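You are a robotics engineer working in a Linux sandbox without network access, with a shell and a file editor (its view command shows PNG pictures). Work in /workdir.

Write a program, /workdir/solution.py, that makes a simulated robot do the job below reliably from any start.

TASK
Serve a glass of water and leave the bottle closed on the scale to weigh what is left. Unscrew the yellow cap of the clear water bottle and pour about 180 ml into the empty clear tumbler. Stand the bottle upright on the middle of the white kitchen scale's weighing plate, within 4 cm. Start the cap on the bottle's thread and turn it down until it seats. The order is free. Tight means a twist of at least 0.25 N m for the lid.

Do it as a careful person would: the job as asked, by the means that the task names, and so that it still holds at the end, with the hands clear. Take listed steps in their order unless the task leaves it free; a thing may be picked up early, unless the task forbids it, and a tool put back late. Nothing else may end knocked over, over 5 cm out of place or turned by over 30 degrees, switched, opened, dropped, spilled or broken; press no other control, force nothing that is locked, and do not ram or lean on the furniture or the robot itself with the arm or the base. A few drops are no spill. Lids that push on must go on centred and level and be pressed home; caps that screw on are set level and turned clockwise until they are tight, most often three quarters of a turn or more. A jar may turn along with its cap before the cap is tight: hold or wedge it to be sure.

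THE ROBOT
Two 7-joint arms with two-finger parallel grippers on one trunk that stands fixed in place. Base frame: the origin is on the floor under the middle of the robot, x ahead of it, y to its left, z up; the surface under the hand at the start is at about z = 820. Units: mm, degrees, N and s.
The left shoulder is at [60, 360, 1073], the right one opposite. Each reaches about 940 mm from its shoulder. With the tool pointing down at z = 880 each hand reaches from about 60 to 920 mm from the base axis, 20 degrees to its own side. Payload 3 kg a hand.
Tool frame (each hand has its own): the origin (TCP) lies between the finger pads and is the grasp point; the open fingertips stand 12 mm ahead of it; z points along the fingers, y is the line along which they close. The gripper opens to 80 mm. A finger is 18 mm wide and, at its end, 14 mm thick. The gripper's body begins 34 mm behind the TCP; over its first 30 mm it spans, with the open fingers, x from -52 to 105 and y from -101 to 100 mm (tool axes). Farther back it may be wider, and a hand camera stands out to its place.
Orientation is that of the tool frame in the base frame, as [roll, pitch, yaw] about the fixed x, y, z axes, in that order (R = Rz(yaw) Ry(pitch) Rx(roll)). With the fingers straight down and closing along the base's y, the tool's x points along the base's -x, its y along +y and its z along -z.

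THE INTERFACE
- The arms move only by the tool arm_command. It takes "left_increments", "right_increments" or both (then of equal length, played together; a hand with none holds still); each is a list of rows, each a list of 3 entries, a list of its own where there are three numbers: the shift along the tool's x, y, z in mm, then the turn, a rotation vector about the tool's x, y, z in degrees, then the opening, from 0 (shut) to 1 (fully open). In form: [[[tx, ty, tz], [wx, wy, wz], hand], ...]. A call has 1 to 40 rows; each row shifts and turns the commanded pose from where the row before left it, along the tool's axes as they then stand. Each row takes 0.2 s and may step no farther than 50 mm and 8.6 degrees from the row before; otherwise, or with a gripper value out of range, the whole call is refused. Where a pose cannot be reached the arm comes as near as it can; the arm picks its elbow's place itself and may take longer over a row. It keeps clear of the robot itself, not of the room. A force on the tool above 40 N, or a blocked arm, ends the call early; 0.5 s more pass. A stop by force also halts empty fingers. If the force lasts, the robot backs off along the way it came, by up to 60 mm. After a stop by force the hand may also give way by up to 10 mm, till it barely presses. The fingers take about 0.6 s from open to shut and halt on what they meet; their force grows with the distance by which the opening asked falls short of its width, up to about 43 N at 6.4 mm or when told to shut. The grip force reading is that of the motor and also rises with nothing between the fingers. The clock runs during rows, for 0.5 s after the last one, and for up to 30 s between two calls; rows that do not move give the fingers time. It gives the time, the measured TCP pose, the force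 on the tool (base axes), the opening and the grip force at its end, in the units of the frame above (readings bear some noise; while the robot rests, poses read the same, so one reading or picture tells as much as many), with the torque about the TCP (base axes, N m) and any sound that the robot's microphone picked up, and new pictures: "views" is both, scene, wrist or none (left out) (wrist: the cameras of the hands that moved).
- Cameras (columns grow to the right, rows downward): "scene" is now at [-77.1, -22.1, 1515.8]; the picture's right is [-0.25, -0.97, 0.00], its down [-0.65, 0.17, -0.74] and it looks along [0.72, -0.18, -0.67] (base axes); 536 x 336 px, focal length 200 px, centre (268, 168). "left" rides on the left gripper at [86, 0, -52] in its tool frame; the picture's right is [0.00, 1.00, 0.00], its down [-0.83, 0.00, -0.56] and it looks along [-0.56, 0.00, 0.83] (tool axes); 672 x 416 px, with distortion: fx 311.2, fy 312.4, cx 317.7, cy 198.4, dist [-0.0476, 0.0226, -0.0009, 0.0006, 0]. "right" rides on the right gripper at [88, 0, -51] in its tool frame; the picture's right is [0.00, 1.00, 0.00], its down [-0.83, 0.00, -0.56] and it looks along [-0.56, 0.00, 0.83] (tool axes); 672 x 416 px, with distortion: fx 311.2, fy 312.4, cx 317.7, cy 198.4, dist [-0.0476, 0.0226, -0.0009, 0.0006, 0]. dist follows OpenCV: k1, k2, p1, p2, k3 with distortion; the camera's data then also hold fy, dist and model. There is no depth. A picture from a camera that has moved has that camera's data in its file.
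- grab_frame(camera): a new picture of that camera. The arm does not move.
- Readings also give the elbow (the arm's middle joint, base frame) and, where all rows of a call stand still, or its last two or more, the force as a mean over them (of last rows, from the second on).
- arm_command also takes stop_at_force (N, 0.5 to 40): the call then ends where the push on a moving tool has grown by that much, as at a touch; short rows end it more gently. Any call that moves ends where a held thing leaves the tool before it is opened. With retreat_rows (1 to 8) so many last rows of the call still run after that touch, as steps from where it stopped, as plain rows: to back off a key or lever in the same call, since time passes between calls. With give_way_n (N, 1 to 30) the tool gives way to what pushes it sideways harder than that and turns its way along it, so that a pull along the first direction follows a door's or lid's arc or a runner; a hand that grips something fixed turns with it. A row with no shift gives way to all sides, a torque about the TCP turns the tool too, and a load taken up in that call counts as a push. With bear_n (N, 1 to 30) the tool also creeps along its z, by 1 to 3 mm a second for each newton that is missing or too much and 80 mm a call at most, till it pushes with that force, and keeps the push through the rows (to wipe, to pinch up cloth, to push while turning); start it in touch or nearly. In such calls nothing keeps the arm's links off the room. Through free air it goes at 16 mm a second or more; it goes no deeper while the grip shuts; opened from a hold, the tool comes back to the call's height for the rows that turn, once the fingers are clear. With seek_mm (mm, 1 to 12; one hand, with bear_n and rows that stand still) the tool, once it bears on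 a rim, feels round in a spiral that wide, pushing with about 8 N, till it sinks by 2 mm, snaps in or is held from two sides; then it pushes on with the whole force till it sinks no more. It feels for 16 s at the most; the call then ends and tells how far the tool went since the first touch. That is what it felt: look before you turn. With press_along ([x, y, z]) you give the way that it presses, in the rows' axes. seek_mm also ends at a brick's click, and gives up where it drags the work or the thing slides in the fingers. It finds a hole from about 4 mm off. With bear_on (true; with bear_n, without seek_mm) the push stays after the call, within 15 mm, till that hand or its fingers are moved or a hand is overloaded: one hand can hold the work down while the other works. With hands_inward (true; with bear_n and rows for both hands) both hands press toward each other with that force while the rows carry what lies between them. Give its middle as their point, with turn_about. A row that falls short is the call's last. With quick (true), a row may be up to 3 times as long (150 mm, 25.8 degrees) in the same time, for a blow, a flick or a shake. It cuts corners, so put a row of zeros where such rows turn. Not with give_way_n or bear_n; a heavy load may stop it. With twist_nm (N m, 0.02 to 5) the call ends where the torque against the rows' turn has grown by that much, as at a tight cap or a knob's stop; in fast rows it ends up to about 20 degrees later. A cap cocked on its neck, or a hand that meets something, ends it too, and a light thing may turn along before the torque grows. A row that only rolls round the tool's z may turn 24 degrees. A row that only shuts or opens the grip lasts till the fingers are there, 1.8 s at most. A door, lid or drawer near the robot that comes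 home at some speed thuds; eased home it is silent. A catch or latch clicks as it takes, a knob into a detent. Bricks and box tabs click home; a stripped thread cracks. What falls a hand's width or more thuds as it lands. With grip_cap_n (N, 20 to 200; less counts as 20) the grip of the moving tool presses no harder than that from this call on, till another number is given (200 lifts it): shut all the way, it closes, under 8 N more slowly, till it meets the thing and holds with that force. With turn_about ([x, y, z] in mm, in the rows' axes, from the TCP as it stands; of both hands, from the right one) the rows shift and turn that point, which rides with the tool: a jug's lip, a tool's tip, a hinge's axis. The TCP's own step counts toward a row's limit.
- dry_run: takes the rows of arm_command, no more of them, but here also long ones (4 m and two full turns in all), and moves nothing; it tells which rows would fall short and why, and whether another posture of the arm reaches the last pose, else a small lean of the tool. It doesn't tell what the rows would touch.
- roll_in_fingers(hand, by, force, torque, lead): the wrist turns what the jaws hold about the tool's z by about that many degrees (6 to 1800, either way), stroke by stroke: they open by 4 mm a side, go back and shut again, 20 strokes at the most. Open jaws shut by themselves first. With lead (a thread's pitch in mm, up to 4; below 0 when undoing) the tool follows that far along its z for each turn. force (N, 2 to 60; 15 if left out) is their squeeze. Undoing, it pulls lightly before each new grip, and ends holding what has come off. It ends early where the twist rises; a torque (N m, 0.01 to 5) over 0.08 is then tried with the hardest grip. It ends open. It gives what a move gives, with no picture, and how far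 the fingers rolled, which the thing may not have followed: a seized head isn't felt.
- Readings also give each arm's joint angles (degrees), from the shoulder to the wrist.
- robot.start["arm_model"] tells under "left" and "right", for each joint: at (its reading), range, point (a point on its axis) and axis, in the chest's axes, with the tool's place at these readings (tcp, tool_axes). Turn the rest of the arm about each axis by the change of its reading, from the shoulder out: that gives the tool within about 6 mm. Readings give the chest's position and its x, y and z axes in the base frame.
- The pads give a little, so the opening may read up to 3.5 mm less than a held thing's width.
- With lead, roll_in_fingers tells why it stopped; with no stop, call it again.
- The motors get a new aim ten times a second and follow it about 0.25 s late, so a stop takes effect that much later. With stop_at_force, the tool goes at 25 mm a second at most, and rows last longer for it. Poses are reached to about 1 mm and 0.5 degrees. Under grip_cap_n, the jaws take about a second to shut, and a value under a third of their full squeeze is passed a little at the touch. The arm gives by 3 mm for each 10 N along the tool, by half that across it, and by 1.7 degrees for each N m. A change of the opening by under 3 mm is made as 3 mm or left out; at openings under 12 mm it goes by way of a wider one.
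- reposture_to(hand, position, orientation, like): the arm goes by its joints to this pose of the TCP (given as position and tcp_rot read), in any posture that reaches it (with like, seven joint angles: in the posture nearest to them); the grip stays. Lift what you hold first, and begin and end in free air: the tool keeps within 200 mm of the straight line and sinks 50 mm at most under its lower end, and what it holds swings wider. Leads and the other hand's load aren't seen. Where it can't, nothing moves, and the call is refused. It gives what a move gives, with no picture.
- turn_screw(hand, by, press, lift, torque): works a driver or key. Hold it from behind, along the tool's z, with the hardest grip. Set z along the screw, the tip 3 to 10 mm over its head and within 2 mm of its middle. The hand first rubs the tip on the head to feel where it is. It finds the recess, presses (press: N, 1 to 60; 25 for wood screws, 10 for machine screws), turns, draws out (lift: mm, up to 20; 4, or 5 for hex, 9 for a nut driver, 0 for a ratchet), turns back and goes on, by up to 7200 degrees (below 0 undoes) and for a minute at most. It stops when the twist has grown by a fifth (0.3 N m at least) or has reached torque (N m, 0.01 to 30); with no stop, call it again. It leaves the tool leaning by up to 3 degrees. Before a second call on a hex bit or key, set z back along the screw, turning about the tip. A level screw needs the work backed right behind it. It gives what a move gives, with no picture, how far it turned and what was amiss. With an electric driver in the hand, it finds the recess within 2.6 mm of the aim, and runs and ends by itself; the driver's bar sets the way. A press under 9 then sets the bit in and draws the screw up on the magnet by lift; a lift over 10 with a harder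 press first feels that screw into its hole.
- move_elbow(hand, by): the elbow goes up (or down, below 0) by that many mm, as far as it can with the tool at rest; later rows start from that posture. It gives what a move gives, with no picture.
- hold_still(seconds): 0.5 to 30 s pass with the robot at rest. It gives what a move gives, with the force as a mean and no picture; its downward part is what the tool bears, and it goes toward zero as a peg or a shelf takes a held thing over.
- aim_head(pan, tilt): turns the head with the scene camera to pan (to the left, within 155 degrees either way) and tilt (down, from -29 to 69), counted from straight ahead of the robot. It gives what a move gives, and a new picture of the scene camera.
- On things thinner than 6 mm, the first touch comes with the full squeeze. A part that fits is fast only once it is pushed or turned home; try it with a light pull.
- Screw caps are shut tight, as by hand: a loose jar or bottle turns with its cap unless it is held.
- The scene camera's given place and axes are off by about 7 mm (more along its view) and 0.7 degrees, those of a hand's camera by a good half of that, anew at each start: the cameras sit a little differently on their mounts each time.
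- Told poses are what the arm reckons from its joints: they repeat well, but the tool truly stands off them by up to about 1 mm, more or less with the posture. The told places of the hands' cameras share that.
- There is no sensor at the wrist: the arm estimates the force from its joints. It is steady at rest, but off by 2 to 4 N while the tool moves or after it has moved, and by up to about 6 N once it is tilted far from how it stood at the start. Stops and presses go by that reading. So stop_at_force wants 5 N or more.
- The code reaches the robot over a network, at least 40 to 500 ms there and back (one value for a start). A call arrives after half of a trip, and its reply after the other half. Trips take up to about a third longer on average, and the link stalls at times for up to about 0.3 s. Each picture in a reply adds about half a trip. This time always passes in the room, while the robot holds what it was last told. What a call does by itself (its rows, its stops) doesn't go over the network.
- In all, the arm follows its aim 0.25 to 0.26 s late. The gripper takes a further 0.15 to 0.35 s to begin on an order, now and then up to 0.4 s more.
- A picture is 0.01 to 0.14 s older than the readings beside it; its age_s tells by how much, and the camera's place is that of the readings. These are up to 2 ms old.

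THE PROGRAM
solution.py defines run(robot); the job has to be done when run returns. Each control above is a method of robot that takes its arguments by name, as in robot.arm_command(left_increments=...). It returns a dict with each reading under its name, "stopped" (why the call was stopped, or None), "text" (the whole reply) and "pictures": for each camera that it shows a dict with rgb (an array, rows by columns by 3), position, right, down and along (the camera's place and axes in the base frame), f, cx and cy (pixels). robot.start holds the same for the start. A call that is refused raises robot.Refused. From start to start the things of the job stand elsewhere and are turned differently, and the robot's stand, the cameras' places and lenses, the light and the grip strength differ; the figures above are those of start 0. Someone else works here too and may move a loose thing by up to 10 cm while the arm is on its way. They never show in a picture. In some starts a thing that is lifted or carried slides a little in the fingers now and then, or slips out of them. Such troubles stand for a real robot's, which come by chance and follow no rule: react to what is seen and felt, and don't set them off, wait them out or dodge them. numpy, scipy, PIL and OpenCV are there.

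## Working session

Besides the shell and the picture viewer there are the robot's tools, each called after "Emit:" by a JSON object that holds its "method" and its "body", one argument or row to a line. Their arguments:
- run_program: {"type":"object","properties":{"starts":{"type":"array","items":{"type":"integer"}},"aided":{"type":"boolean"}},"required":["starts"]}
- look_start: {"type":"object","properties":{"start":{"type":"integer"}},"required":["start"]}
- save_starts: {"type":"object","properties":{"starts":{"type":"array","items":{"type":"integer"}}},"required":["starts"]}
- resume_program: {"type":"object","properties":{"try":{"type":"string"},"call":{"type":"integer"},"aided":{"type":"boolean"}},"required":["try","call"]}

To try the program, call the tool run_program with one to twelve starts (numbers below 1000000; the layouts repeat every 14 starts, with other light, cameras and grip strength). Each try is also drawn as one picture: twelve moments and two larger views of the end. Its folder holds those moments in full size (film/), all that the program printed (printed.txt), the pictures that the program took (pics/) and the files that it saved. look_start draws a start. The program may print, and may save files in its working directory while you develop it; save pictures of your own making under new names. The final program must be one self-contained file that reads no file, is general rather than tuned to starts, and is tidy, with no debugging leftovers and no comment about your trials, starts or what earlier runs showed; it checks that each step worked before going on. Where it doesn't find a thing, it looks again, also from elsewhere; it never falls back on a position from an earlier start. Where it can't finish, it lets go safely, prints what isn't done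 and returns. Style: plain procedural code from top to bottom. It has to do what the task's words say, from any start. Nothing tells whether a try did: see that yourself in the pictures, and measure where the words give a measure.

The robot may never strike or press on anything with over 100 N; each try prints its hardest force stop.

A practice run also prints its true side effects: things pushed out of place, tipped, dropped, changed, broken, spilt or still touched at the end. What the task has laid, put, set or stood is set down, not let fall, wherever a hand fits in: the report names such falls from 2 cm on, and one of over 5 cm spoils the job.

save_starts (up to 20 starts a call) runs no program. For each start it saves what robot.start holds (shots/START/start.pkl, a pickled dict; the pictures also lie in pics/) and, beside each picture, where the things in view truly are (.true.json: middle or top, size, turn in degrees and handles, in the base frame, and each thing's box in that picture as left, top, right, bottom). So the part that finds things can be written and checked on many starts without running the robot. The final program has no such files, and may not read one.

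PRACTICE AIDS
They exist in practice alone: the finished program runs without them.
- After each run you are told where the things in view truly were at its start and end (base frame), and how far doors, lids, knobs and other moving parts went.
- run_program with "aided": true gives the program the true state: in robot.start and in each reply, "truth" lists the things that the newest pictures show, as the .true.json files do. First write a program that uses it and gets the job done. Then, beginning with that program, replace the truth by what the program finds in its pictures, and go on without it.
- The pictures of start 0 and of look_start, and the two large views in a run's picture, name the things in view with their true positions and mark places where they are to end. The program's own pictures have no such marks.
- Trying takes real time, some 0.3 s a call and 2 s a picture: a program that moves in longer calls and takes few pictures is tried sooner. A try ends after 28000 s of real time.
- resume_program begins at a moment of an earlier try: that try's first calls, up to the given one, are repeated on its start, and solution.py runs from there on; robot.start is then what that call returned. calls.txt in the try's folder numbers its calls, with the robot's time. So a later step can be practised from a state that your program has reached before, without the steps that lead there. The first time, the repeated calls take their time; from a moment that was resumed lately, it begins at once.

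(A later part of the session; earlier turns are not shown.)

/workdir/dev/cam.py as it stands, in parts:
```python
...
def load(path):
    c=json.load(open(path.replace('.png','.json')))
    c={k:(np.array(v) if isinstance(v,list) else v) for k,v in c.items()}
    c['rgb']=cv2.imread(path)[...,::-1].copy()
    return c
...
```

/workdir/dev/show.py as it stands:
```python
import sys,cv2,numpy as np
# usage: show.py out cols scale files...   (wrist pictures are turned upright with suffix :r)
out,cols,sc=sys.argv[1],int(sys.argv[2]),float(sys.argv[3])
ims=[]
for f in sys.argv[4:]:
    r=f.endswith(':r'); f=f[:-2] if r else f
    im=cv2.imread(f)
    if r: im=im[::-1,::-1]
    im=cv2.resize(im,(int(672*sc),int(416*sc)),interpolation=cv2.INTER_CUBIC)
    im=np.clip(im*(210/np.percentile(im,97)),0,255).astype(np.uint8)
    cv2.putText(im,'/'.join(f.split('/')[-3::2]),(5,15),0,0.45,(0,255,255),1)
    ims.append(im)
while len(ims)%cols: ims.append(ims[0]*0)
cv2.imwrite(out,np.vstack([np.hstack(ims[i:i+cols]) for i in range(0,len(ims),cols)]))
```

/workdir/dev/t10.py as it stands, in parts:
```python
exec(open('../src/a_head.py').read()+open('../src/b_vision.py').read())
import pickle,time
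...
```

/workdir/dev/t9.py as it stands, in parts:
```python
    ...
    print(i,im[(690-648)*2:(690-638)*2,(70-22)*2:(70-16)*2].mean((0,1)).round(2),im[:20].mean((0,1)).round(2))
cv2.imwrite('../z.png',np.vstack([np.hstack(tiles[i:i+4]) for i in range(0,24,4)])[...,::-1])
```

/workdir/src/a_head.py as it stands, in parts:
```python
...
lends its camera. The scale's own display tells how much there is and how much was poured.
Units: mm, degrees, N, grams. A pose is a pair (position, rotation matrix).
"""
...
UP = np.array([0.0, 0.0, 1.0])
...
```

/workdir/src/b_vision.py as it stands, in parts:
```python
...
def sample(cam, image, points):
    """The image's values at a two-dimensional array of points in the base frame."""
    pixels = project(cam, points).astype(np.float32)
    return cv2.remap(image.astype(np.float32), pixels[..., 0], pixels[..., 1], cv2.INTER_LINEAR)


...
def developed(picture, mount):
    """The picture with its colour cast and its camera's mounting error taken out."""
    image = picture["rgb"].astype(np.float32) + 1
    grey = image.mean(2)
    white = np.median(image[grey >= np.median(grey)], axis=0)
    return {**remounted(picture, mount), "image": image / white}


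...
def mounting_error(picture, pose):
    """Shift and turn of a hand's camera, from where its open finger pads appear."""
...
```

Emit:
{"method": "run_program", "body": {
  "starts": [1,12],
  "aided": true
}}

```text
start 1: the program ran to its end; ended at 35 s after 24 calls; force stops 0; side effects: none; picture: runs/008_start1/film.png
truly, at the start (base frame, mm): water bottle middle [821.0, 265.0, 926.0], turned -37.0 degrees; tumbler middle [885.0, 2.0, 866.0], turned -163.0 degrees; kitchen scale pan top [747.0, -230.0, 838.0], turned -90.0 degrees; lid middle [821.0, 265.0, 1030.0], turned -37.0 degrees; spray bottle trigger middle [867.0, 421.0, 1045.0], turned to -0.0 degrees (shut 0.0, open 20.0); sponge middle [679.0, 270.0, 836.0]; spray bottle middle [849.0, 390.0, 955.0], turned -120.0 degrees
truly, at the end (base frame, mm): water bottle middle [738.0, -252.0, 944.0], turned -73.0 degrees; tumbler middle [885.0, 2.0, 866.0], turned -163.0 degrees; kitchen scale pan top [747.0, -230.0, 838.0], turned -90.0 degrees; lid middle [738.0, -252.0, 1048.0], turned -73.0 degrees; kitchen scale tare button middle [643.0, -285.0, 839.0], slid to -0.0 (shut 0.0, open 2.0); kitchen scale middle [729.0, -230.0, 829.0], turned -90.0 degrees; top chest drawer middle [718.0, 50.0, 696.0], slid to 0.0 (shut 0.0, open 343.0)
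truly, parts that move: spray bottle trigger turns from 0 (shut) to 20 (open) degrees: -0 at the start, -0 to -0 on the way, -0 at the end; top chest drawer slides from 0 (shut) to 343 (open) mm: 0 at the start, 0 to 0 on the way, 0 at the end; kitchen scale tare button slides from 0 (shut) to 2 (open) mm: -0 at the start, -0 to -0 on the way, -0 at the end

   SEEN cap None tumbler None scale [ 747.8 -230.   838. ]
 15 arm L 1  t19.1 w24 p[817.8 265.6 1011.7] e[177.5 -87.6 25.6] F[-3.0 -1.7 8.8] M[-0.13 0.38 -0.23] g[26.9 80.0] q7 -31.0
      TRUE water bottle [821.0, 266.0, 927.0] -37.0 1
      TRUE lid [820.0, 267.0, 1030.0] -37.0 1
 16 arm L 2  t20.3 w26 p[818.5 266.6 1026.3] e[174.8 -87.8 28.2] F[-3.6 -0.8 0.9] M[-0.13 0.34 -0.07] g[26.0 80.0] q7 -32.0
      TRUE water bottle [821.0, 267.0, 939.0] -37.0 0
      TRUE lid [821.0, 268.0, 1043.0] -37.0 0
 17 arm L 4  t22.0 w30 p[819.0 265.0 1127.2] e[-177.6 -88.3 20.8] F[-4.2 -0.6 3.6] M[-0.12 0.44 -0.31] g[25.8 80.0] q7 -42.1
      TRUE water bottle [822.0, 266.0, 1040.0] -37.0 0
      TRUE lid [821.0, 266.0, 1143.0] -37.0 0
 18 arm L 15  t26.0 w37 p[745.7 -232.3 1125.3] e[-173.9 -87.8 -16.4] F[-2.7 1.6 2.8] M[0.11 0.56 -0.23] g[25.3 80.0] q7 -65.3
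      TRUE water bottle [747.0, -232.0, 1037.0] -75.0 1
      TRUE lid [749.0, -233.0, 1141.0] -75.0 1
 19 grab_frame R  
      TRUE water bottle [747.0, -231.0, 1037.0] -75.0 1
      TRUE lid [749.0, -232.0, 1141.0] -75.0 1
   SEEN cap None tumbler None scale [ 747. -229.  838.]
 20 arm L 3  t28.2 w42 p[743.0 -230.8 1044.8] e[-178.7 -88.0 -12.1] F[-3.5 -0.8 2.9] M[0.31 0.65 0.08] g[24.8 80.0] q7 -55.3
      TRUE water bottle [744.0, -231.0, 957.0] -80.0 2
      TRUE lid [747.0, -231.0, 1060.0] -80.0 2
 21 arm L 7 {'stop_at_force': 5} t30.3 w46 p[742.8 -231.4 1033.1] e[-179.1 -88.1 -11.8] F[-3.2 -0.3 5.1] M[0.35 0.53 -0.05] g[24.8 80.0] q7 -54.0
      STOP stopped in row 7 (left hand): the force on the tool changed by as much as was asked; the commanded pose now lies on the row's line, as far along as th
      TRUE water bottle [743.0, -231.0, 945.0] -80.0 2
      TRUE lid [746.0, -232.0, 1049.0] -80.0 2
 22 arm L 1  t32.1 w48 p[743.0 -231.2 1032.6] e[-176.3 -88.1 -14.6] F[-3.3 0.0 6.3] M[0.42 0.51 -0.03] g[79.8 80.0] q7 -54.1
      TRUE water bottle [739.0, -255.0, 945.0] -73.0 1
      TRUE lid [740.0, -257.0, 1048.0] -73.0 1
 23 arm L 5  t34.0 w50 p[566.7 -197.3 1000.8] e[171.7 -88.1 -2.5] F[-2.5 -0.9 8.5] M[0.46 0.61 0.03] g[79.8 80.0] q7 -36.9
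      TRUE water bottle [738.0, -252.0, 944.0] -73.0 0
      TRUE lid [738.0, -252.0, 1048.0] -73.0 0
 24 grab_frame L  
   SEEN cap [ 741.3 -250.8  838. ] (array([ 644.5, -228.5,  838. ]), array([[ 1.,  0.,  0.],
       [-0.,  1.,  0.],
       [ 0.,  0.,  1.]])) {'left': array([ 2.1, -3.4, -0.8,  0.1, -0.1, -0.2]), 'right': array([-1.6, -0.2, -1.5,  0. , -0. ,  0.1])}

start 12: the program ran to its end; ended at 33 s after 24 calls; force stops 0; side effects: none; picture: runs/008_start12/film.png
truly, at the start (base frame, mm): water bottle middle [767.0, 211.0, 926.0], turned 175.0 degrees; tumbler middle [607.0, 199.0, 866.0], turned 29.0 degrees; kitchen scale pan top [747.0, -180.0, 838.0], turned -90.0 degrees; lid middle [767.0, 211.0, 1030.0], turned 175.0 degrees; kitchen scale tare button middle [643.0, -235.0, 839.0], slid to -0.0 (shut 0.0, open 2.0); kitchen scale middle [729.0, -180.0, 829.0], turned -90.0 degrees
truly, at the end (base frame, mm): water bottle middle [737.0, -193.0, 944.0], turned 154.0 degrees; tumbler middle [607.0, 199.0, 866.0], turned 29.0 degrees; lid middle [737.0, -193.0, 1048.0], turned 154.0 degrees; kitchen scale tare button middle [643.0, -235.0, 839.0], slid to -0.0 (shut 0.0, open 2.0); kitchen scale middle [729.0, -180.0, 829.0], turned -90.0 degrees; top chest drawer middle [718.0, 100.0, 696.0], slid to 0.0 (shut 0.0, open 343.0)
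truly, parts that move: kitchen scale tare button slides from 0 (shut) to 2 (open) mm: -0 at the start, -0 to -0 on the way, -0 at the end; spray bottle trigger turns from 0 (shut) to 20 (open) degrees: -0 at the start, -0 to -0 on the way, -0 at the end; top chest drawer slides from 0 (shut) to 343 (open) mm: 0 at the start, 0 to 0 on the way, 0 at the end
.14] g[80.0 80.0] q7 -29.4
 14 grab_frame R  
   SEEN cap None tumbler None scale [ 747.5 -178.5  838. ]
 15 arm L 1  t19.2 w24 p[766.3 211.8 1012.6] e[-174.6 -87.9 13.1] F[0.3 -1.7 2.8] M[0.16 0.33 -0.19] g[26.3 80.0] q7 -29.5
      TRUE water bottle [767.0, 211.0, 927.0] 174.0 0
      TRUE lid [767.0, 211.0, 1030.0] 174.0 0
 16 arm L 2  t20.4 w26 p[766.3 211.0 1026.4] e[171.9 -88.0 26.1] F[0.1 -1.2 -3.3] M[0.09 0.23 -0.44] g[25.2 80.0] q7 -29.8
      TRUE water bottle [765.0, 209.0, 939.0] 176.0 1
      TRUE lid [768.0, 210.0, 1043.0] 176.0 1
 17 arm L 4  t22.0 w29 p[766.0 212.3 1127.6] e[175.7 -88.2 22.9] F[-0.1 -0.8 -4.6] M[0.12 -0.02 -0.23] g[25.2 80.0] q7 -40.1
      TRUE water bottle [766.0, 210.0, 1040.0] 176.0 1
      TRUE lid [767.0, 212.0, 1144.0] 176.0 1
 18 arm L 12  t25.1 w35 p[744.4 -181.7 1125.8] e[-174.3 -87.8 -14.0] F[-0.2 -0.4 -4.5] M[0.12 0.16 -0.29] g[25.2 80.0] q7 -58.0
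      TRUE water bottle [743.0, -182.0, 1039.0] 149.0 2
      TRUE lid [745.0, -183.0, 1142.0] 149.0 2
 19 grab_frame R  
      TRUE water bottle [742.0, -182.0, 1038.0] 149.0 2
   SEEN cap None tumbler None scale [ 747.5 -178.5  838. ]
 20 arm L 3  t27.2 w39 p[744.2 -180.6 1045.4] e[-173.4 -87.8 -14.9] F[-0.9 -1.8 -3.3] M[0.2 0.15 -0.23] g[25.2 80.0] q7 -49.4
      TRUE water bottle [743.0, -181.0, 958.0] 149.0 1
      TRUE lid [745.0, -182.0, 1061.0] 149.0 1
 21 arm L 8 {'stop_at_force': 5} t29.4 w42 p[744.1 -180.4 1032.2] e[174.0 -87.8 -2.3] F[-0.2 -0.7 -2.3] M[0.35 0.26 -0.18] g[25.2 80.0] q7 -47.6
      STOP stopped in row 7 (left hand): the force on the tool changed by as much as was asked; the commanded pose now lies on the row's line, as far along as th
      TRUE water bottle [742.0, -182.0, 945.0] 149.0 1
      TRUE lid [745.0, -182.0, 1048.0] 149.0 1
 22 arm L 1  t31.0 w44 p[744.3 -180.3 1032.1] e[176.5 -87.9 -4.8] F[-0.4 -0.4 -0.6] M[0.29 0.29 -0.17] g[79.8 80.0] q7 -47.6
      TRUE water bottle [737.0, -199.0, 946.0] 154.0 3
      TRUE lid [737.0, -205.0, 1049.0] 154.0 3
 23 arm L 5  t32.8 w46 p[566.5 -155.9 999.5] e[179.0 -88.1 -7.1] F[-0.1 -1.4 0.0] M[0.39 0.12 -0.2] g[79.8 80.0] q7 -35.1
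      TRUE water bottle [737.0, -193.0, 944.0] 154.0 0
      TRUE lid [737.0, -193.0, 1048.0] 154.0 0
 24 grab_frame L  
   SEEN cap [ 738.6 -190.9  838. ] (array([ 645. , -177.5,  838. ]), array([[ 1., -0.,  0.],
       [ 0.,  1.,  0.],
       [ 0.,  0.,  1.]])) {'left': array([-0.6,  1. , -4.2, -0. ,  0.1,  0.3]), 'right': array([-1.5, -3. , -1.1,  0. ,  0.1,  0.2])}
```

```bash
ls /workdir/runs
```

```text
002_start0
003_start0
004_start0
005_start0
007_start0
008_start1
008_start12
```

```bash
cd /workdir; head -c 9000 runs/008_start1/printed.txt | cut -c1-420 | head -60; ls runs/008_start1 runs/008_start1/pics
```

```text
      TRUE water bottle [821.0, 265.0, 926.0] -37.0 0
      TRUE tumbler [885.0, 2.0, 866.0] -163.0 0
      TRUE kitchen scale pan [747.0, -230.0, 838.0] -90.0 None
      TRUE lid [821.0, 265.0, 1030.0] -37.0 0
      TRUE sponge [679.0, 270.0, 836.0] None None
      TRUE spray bottle [849.0, 390.0, 955.0] -120.0 0
  1 arm R 6  t2.3 w3 p[587.1 -61.6 1247.7] e[179.9 12.2 -134.8] F[1.7 -1.6 -0.4] M[0.21 0.04 0.06] g[80.0 80.0] q7 -17.4
  2 reposture_to L   t5.6 w6 p[559.5 209.4 1180.0] e[179.6 -75.0 20.4] F[-2.4 1.3 6.5] M[-0.08 0.38 -0.29] g[80.0 80.0] q7 -61.5
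  3 grab_frame L  
  4 grab_frame R  
   SEEN cap [823.9 268.  820. ] tumbler [890.   2. 911.] scale None
   SEEN cap [821.6 263.4 820. ] tumbler [886.   0. 911.] scale None
   SEEN spray [ 848.  394. 1025.] pan [ 746.  -231.9  838. ]
  5 arm R 8  t9.6 w12 p[641.8 -404.5 1167.4] e[-179.8 23.7 -106.0] F[-1.0 0.0 -1.0] M[0.13 -0.02 0.01] g[80.0 80.0] q7 -93.0
  6 dry_run L 2 
      TEXT every row is in reach
DRY {'stopped': None, 'text': 'every row is in reach', 'every row is in reach': '', 'truth': [{'name': 'water bottle', 'centre': [821.0, 265.0, 926.0], 'size': [64.0, 64.0, 213.0], 'yaw': -37.0, 'tilt': 0, 'foot_top_z': [820.0, 1033.0]}, {'name': 'tumbler', 'centre': [885.0, 2.0, 866.0], 'size': [80.0, 78.0, 92.0], 'yaw': -163.0, 'tilt': 0, 'foot_top_z': [820.0, 912.0]}, {'name': 'kitchen scale pan', 'top': [747.0, -
  7 dry_run L 2 
      TEXT left hand would fall short: row 1, 2 (row 1: joint 5 at its end (1 is at the shoulder); short by 67.0 mm and 11.0 degrees; no clear posture reaches the last pose from here; it does with the tool turned by [1.0, 0.0, 15.0] degrees about the base axes)
DRY {'stopped': None, 'text': 'left hand would fall short: row 1, 2 (row 1: joint 5 at its end (1 is at the shoulder); short by 67.0 mm and 11.0 degrees; no clear posture reaches the last pose from here; it does with the tool turned by [1.0, 0.0, 15.0] degrees about the base axes)', 'left hand would fall short': 'row 1, 2 (row 1: joint 5 at its end (1 is at the shoulder); short by 67.0 mm and 11.0 degrees; no clear p
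  8 dry_run L 2 
      TEXT left hand would fall short: row 2 (row 2: the arm is stretched; short by 233.0 mm and 0.0 degrees; no clear posture reaches the last pose from here)
DRY {'stopped': None, 'text': 'left hand would fall short: row 2 (row 2: the arm is stretched; short by 233.0 mm and 0.0 degrees; no clear posture reaches the last pose from here)', 'left hand would fall short': 'row 2 (row 2: the arm is stretched; short by 233.0 mm and 0.0 degrees; no clear posture reaches the last pose from here)', 'truth': [{'name': 'water bottle', 'centre': [821.0, 265.0, 926.0], 'size': [64.0, 6
  9 arm L 5  t12.2 w15 p[756.5 238.8 1104.5] e[177.2 -87.8 25.9] F[-4.5 -0.9 8.1] M[-0.12 0.61 -0.27] g[80.0 80.0] q7 -39.3
 10 grab_frame L  
   SEEN cap [822.1 267.2 820. ] tumbler None scale None
 11 arm L 2  t14.2 w18 p[755.7 239.1 1054.9] e[-172.1 -88.4 15.1] F[-2.9 -1.0 7.1] M[-0.18 0.61 -0.09] g[80.0 80.0] q7 -34.0
 12 grab_frame L  
   SEEN cap [821.6 267.  820. ] tumbler None scale None
 13 arm L 6  t16.8 w21 p[818.0 266.1 1010.8] e[178.0 -87.5 25.1] F[-4.0 -1.6 6.8] M[-0.16 0.42 -0.19] g[80.0 80.0] q7 -31.1
 14 grab_frame R  
   SEEN cap None tumbler None scale [ 747.8 -230.   838. ]
 15 arm L 1  t19.1 w24 p[817.8 265.6 1011.7] e[177.5 -87.6 25.6] F[-3.0 -1.7 8.8] M[-0.13 0.38 -0.23] g[26.9 80.0] q7 -31.0
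      TRUE water bottle [821.0, 266.0, 927.0] -37.0 1
      TRUE lid [820.0, 267.0, 1030.0] -37.0 1
 16 arm L 2  t20.3 w26 p[818.5 266.6 1026.3] e[174.8 -87.8 28.2] F[-3.6 -0.8 0.9] M[-0.13 0.34 -0.07] g[26.0 80.0] q7 -32.0
      TRUE water bottle [821.0, 267.0, 939.0] -37.0 0
      TRUE lid [821.0, 268.0, 1043.0] -37.0 0
 17 arm L 4  t22.0 w30 p[819.0 265.0 1127.2] e[-177.6 -88.3 20.8] F[-4.2 -0.6 3.6] M[-0.12 0.44 -0.31] g[25.8 80.0] q7 -42.1
      TRUE water bottle [822.0, 266.0, 1040.0] -37.0 0
      TRUE lid [821.0, 266.0, 1143.0] -37.0 0
 18 arm L 15  t26.0 w37 p[745.7 -232.3 1125.3] e[-173.9 -87.8 -16.4] F[-2.7 1.6 2.8] M[0.11 0.56 -0.23] g[25.3 80.0] q7 -65.3
      TRUE water bottle [747.0, -232.0, 1037.0] -75.0 1
      TRUE lid [749.0, -233.0, 1141.0] -75.0 1
 19 grab_frame R  
      TRUE water bottle [747.0, -231.0, 1037.0] -75.0 1
      TRUE lid [749.0, -232.0, 1141.0] -75.0 1
   SEEN cap None tumbler None scale [ 747. -229.  838.]
 20 arm L 3  t28.2 w42 p[743.0 -230.8 1044.8] e[-178.7 -88.0 -12.1] F[-3.5 -0.8 2.9] M[0.31 0.65 0.08] g[24.8 80.0] q7 -55.3
      TRUE water bottle [744.0, -231.0, 957.0] -80.0 2
      TRUE lid [747.0, -231.0, 1060.0] -80.0 2
 21 arm L 7 {'stop_at_force': 5} t30.3 w46 p[742.8 -231.4 1033.1] e[-179.1 -88.1 -11.8] F[-3.2 -0.3 5.1] M[0.35 0.53 -0.05] g[24.8 80.0] q7 -54.0
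      STOP stopped in row 7 (left hand): the force on the tool changed by as much as was asked; the commanded pose now lies on the row's line, as far along as th
      TRUE water bottle [743.0, -231.0, 945.0] -80.0 2
      TRUE lid [746.0, -232.0, 1049.0] -80.0 2
 22 arm L 1  t32.1 w48 p[743.0 -231.2 1032.6] e[-176.3 -88.1 -14.6] F[-3.3 0.0 6.3] M[0.42 0.51 -0.03] g[79.8 80.0] q7 -54.1
      TRUE water bottle [739.0, -255.0, 945.0] -73.0 1
      TRUE lid [740.0, -257.0, 1048.0] -73.0 1
 23 arm L 5  t34.0 w50 p[566.7 -197.3 1000.8] e[171.7 -88.1 -2.5] F[-2.5 -0.9 8.5] M[0.46 0.61 0.03] g[79.8 80.0] q7 -36.9
      TRUE water bottle [738.0, -252.0, 944.0] -73.0 0
runs/008_start1:
calls.txt
film
film.png
pics
printed.txt
solution.py

runs/008_start1/pics:
000_left.json
000_left.png
000_right.json
000_right.png
000_scene.json
000_scene.png
004_left.json
004_left.png
005_right.json
005_right.png
012_left.json
012_left.png
014_left.json
014_left.png
016_right.json
016_right.png
023_right.json
023_right.png
029_left.json
029_left.png
```

```bash
cd /workdir; python3 dev/show.py m0.png 2 1 $(ls runs/008_start1/pics/*.png | tail -n +4 | sed 's/$/:r/')
```

```text
(no output)
```

View /workdir/m0.png

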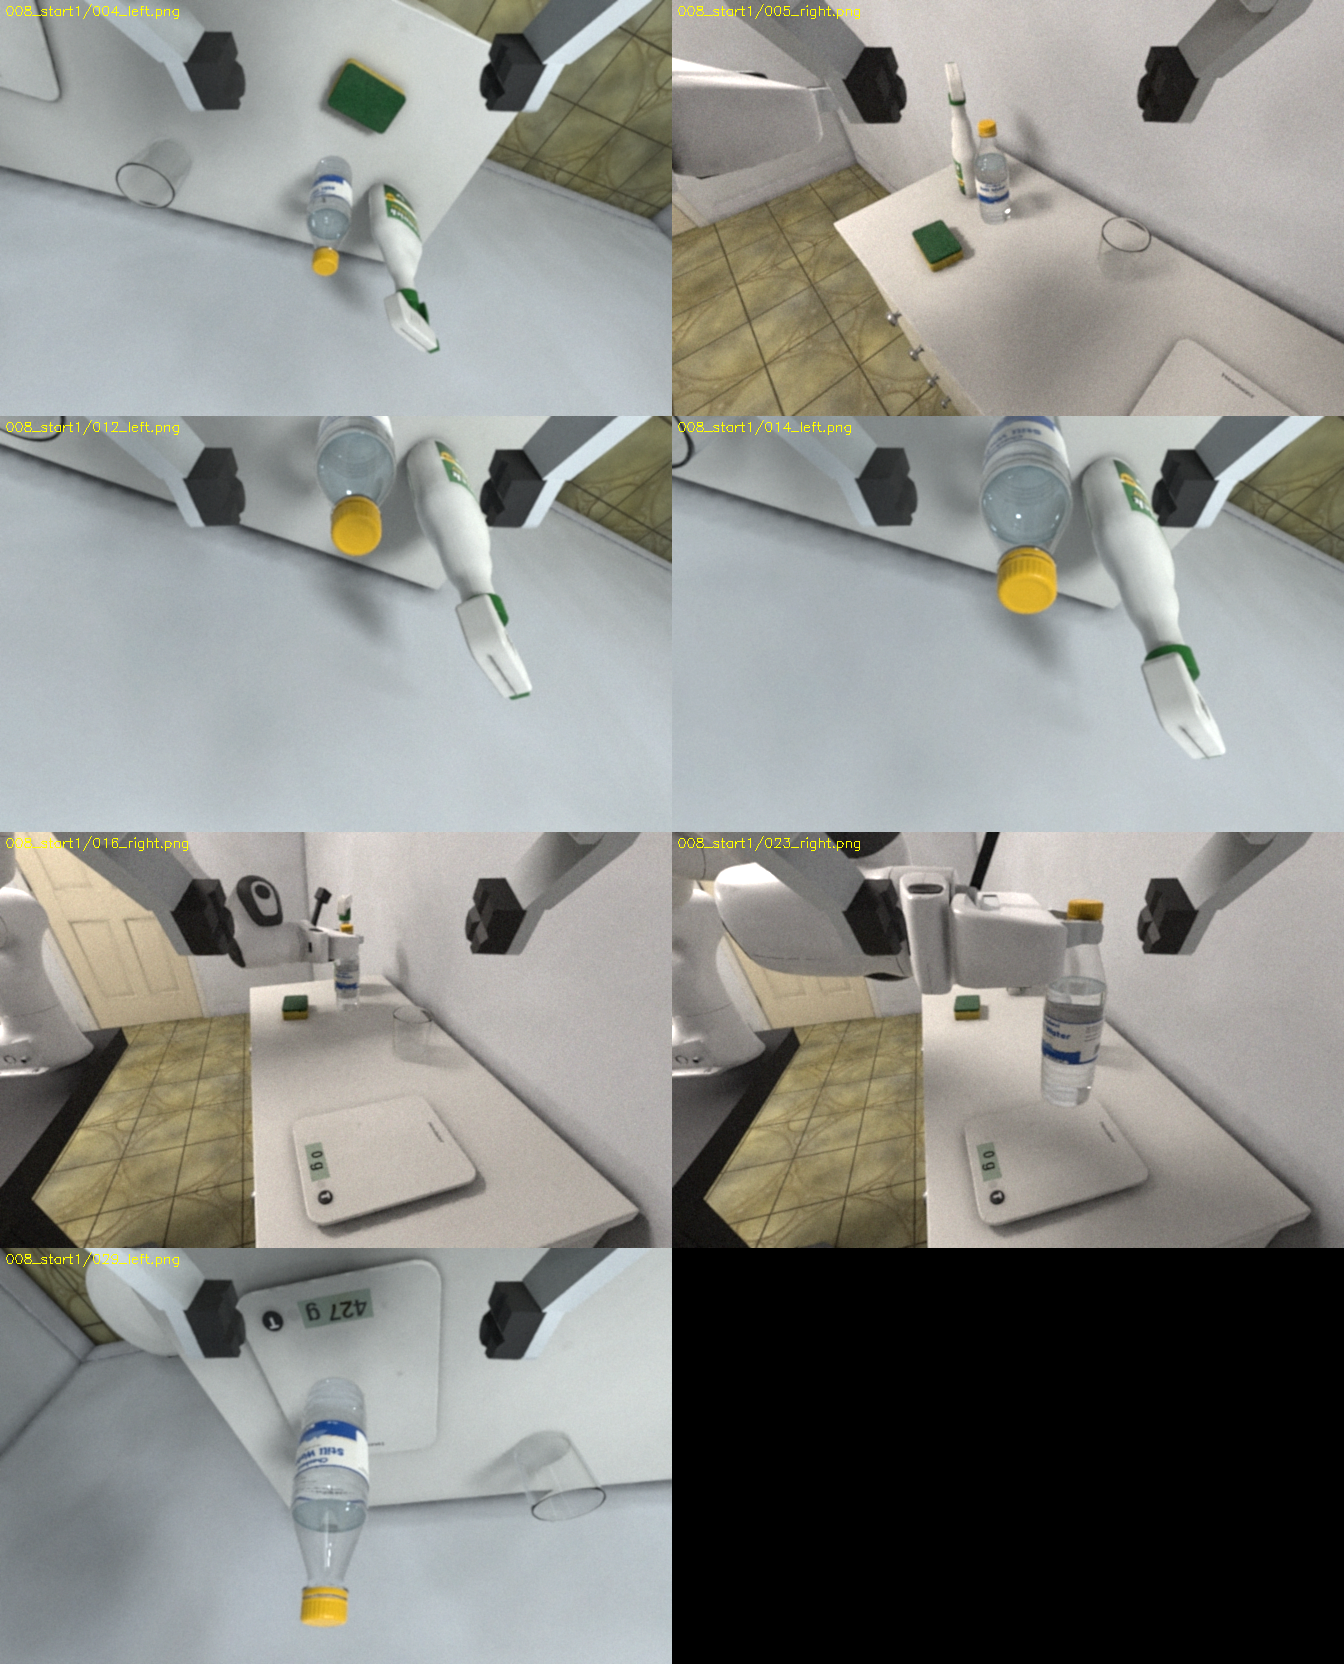

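```bash
cd /workdir; python3 dev/show.py m0.png 2 1 runs/008_start12/pics/004_left.png runs/008_start12/pics/005_right.png:r  runs/008_start12/pics/023_right.png:r runs/008_start12/pics/029_left.png; grep SEEN runs/008_start12/printed.txt; cat runs/008_start12/calls.txt | head -12 | cut -c1-200
```

```text
   SEEN cap [767.8 213.6 820. ] tumbler [606. 200. 911.] scale None
   SEEN cap [769.4 212.5 820. ] tumbler [610. 198. 911.] scale None
   SEEN spray [ 848.  448. 1025.] pan [ 747.5 -181.2  838. ]
   SEEN cap [768.6 212.8 820. ] tumbler None scale None
   SEEN cap [768.9 212.3 820. ] tumbler None scale None
   SEEN cap None tumbler None scale [ 747.5 -178.5  838. ]
   SEEN cap None tumbler None scale [ 747.5 -178.5  838. ]
   SEEN cap [ 738.6 -190.9  838. ] (array([ 645. , -177.5,  838. ]), array([[ 1., -0.,  0.],
1 2.3 s arm_command
2 5.7 s reposture_to
3 6.0 s grab_frame
4 6.4 s grab_frame
5 9.6 s arm_command
6 9.8 s dry_run
7 10.2 s dry_run
8 10.5 s dry_run
9 12.0 s arm_command
10 12.3 s grab_frame
11 13.9 s arm_command
12 14.2 s grab_frame
```

View /workdir/m0.png

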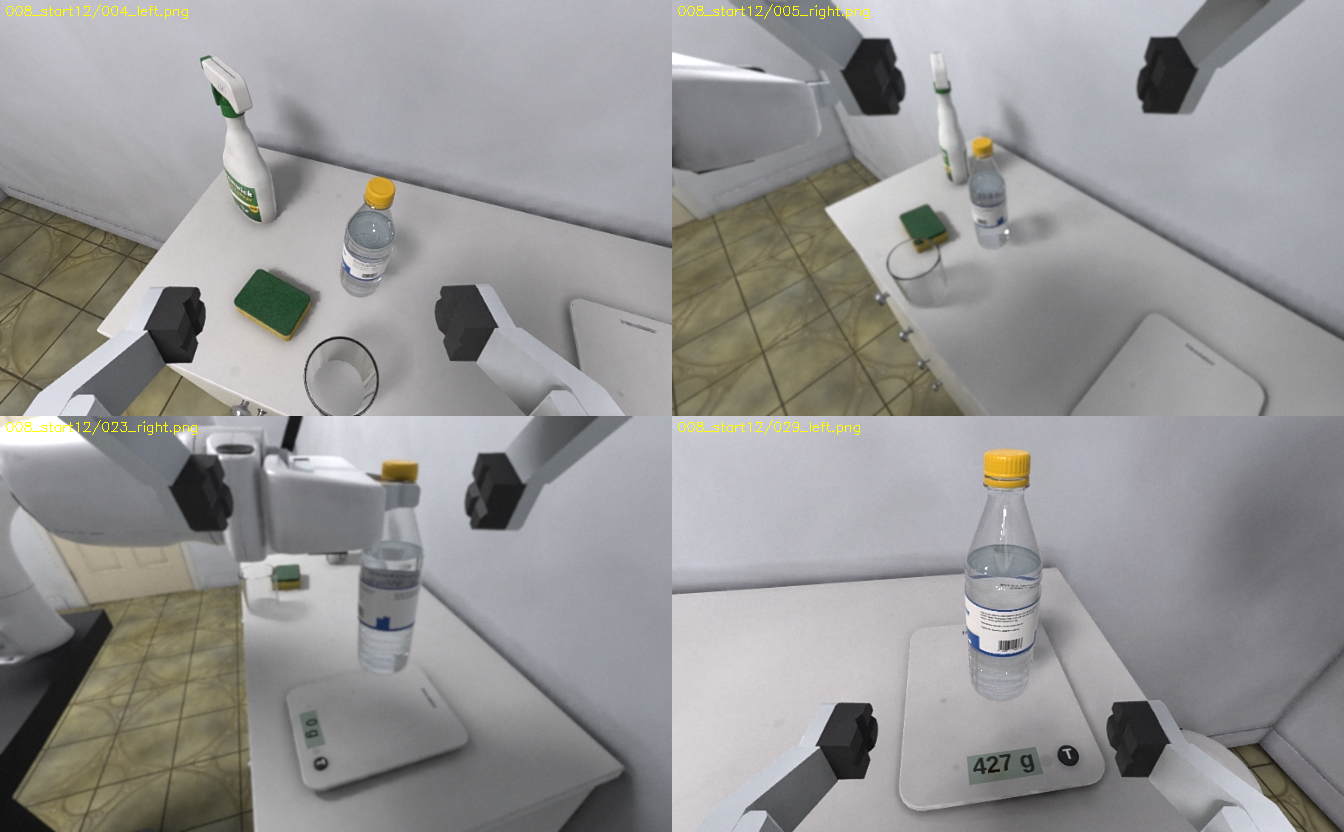

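```bash
cd /workdir/dev; cat > t11.py <<'EOF'
exec(open('../src/a_head.py').read()+open('../src/b_vision.py').read())
import pickle,time
D=pickle.load(open('D.pkl','rb')); tiles=[]
for i,h,c,T,P,p,e in D:
    if h!='left': continue
    cam=developed(c,mounting_error(c,(np.array(p),Rotation.from_euler('xyz',e,degrees=True).as_matrix())))
    b=np.array(T['water bottle']['centre'])*[1,1,0]
    s=b-cam['position']; s[2]=0; s/=np.linalg.norm(s); r=np.cross(s,UP)
    z,u=np.meshgrid(np.arange(1045,850,-.7),np.arange(-42,42,.7),indexing='ij')
    im=np.clip(sample(cam,cam['image'],b+z[...,None]*UP+u[...,None]*r)*190,0,255).astype(np.uint8)
    im[int((1045-956)/.7),::4]=(255,0,0)
    cv2.putText(im,str(i),(2,14),0,.5,(255,0,0),1); tiles.append(im)
cv2.imwrite('../z.png',np.vstack([np.hstack(tiles[i:i+10]) for i in range(0,40,10)])[...,::-1])
EOF
python3 t11.py
```

```text
(no output)
```

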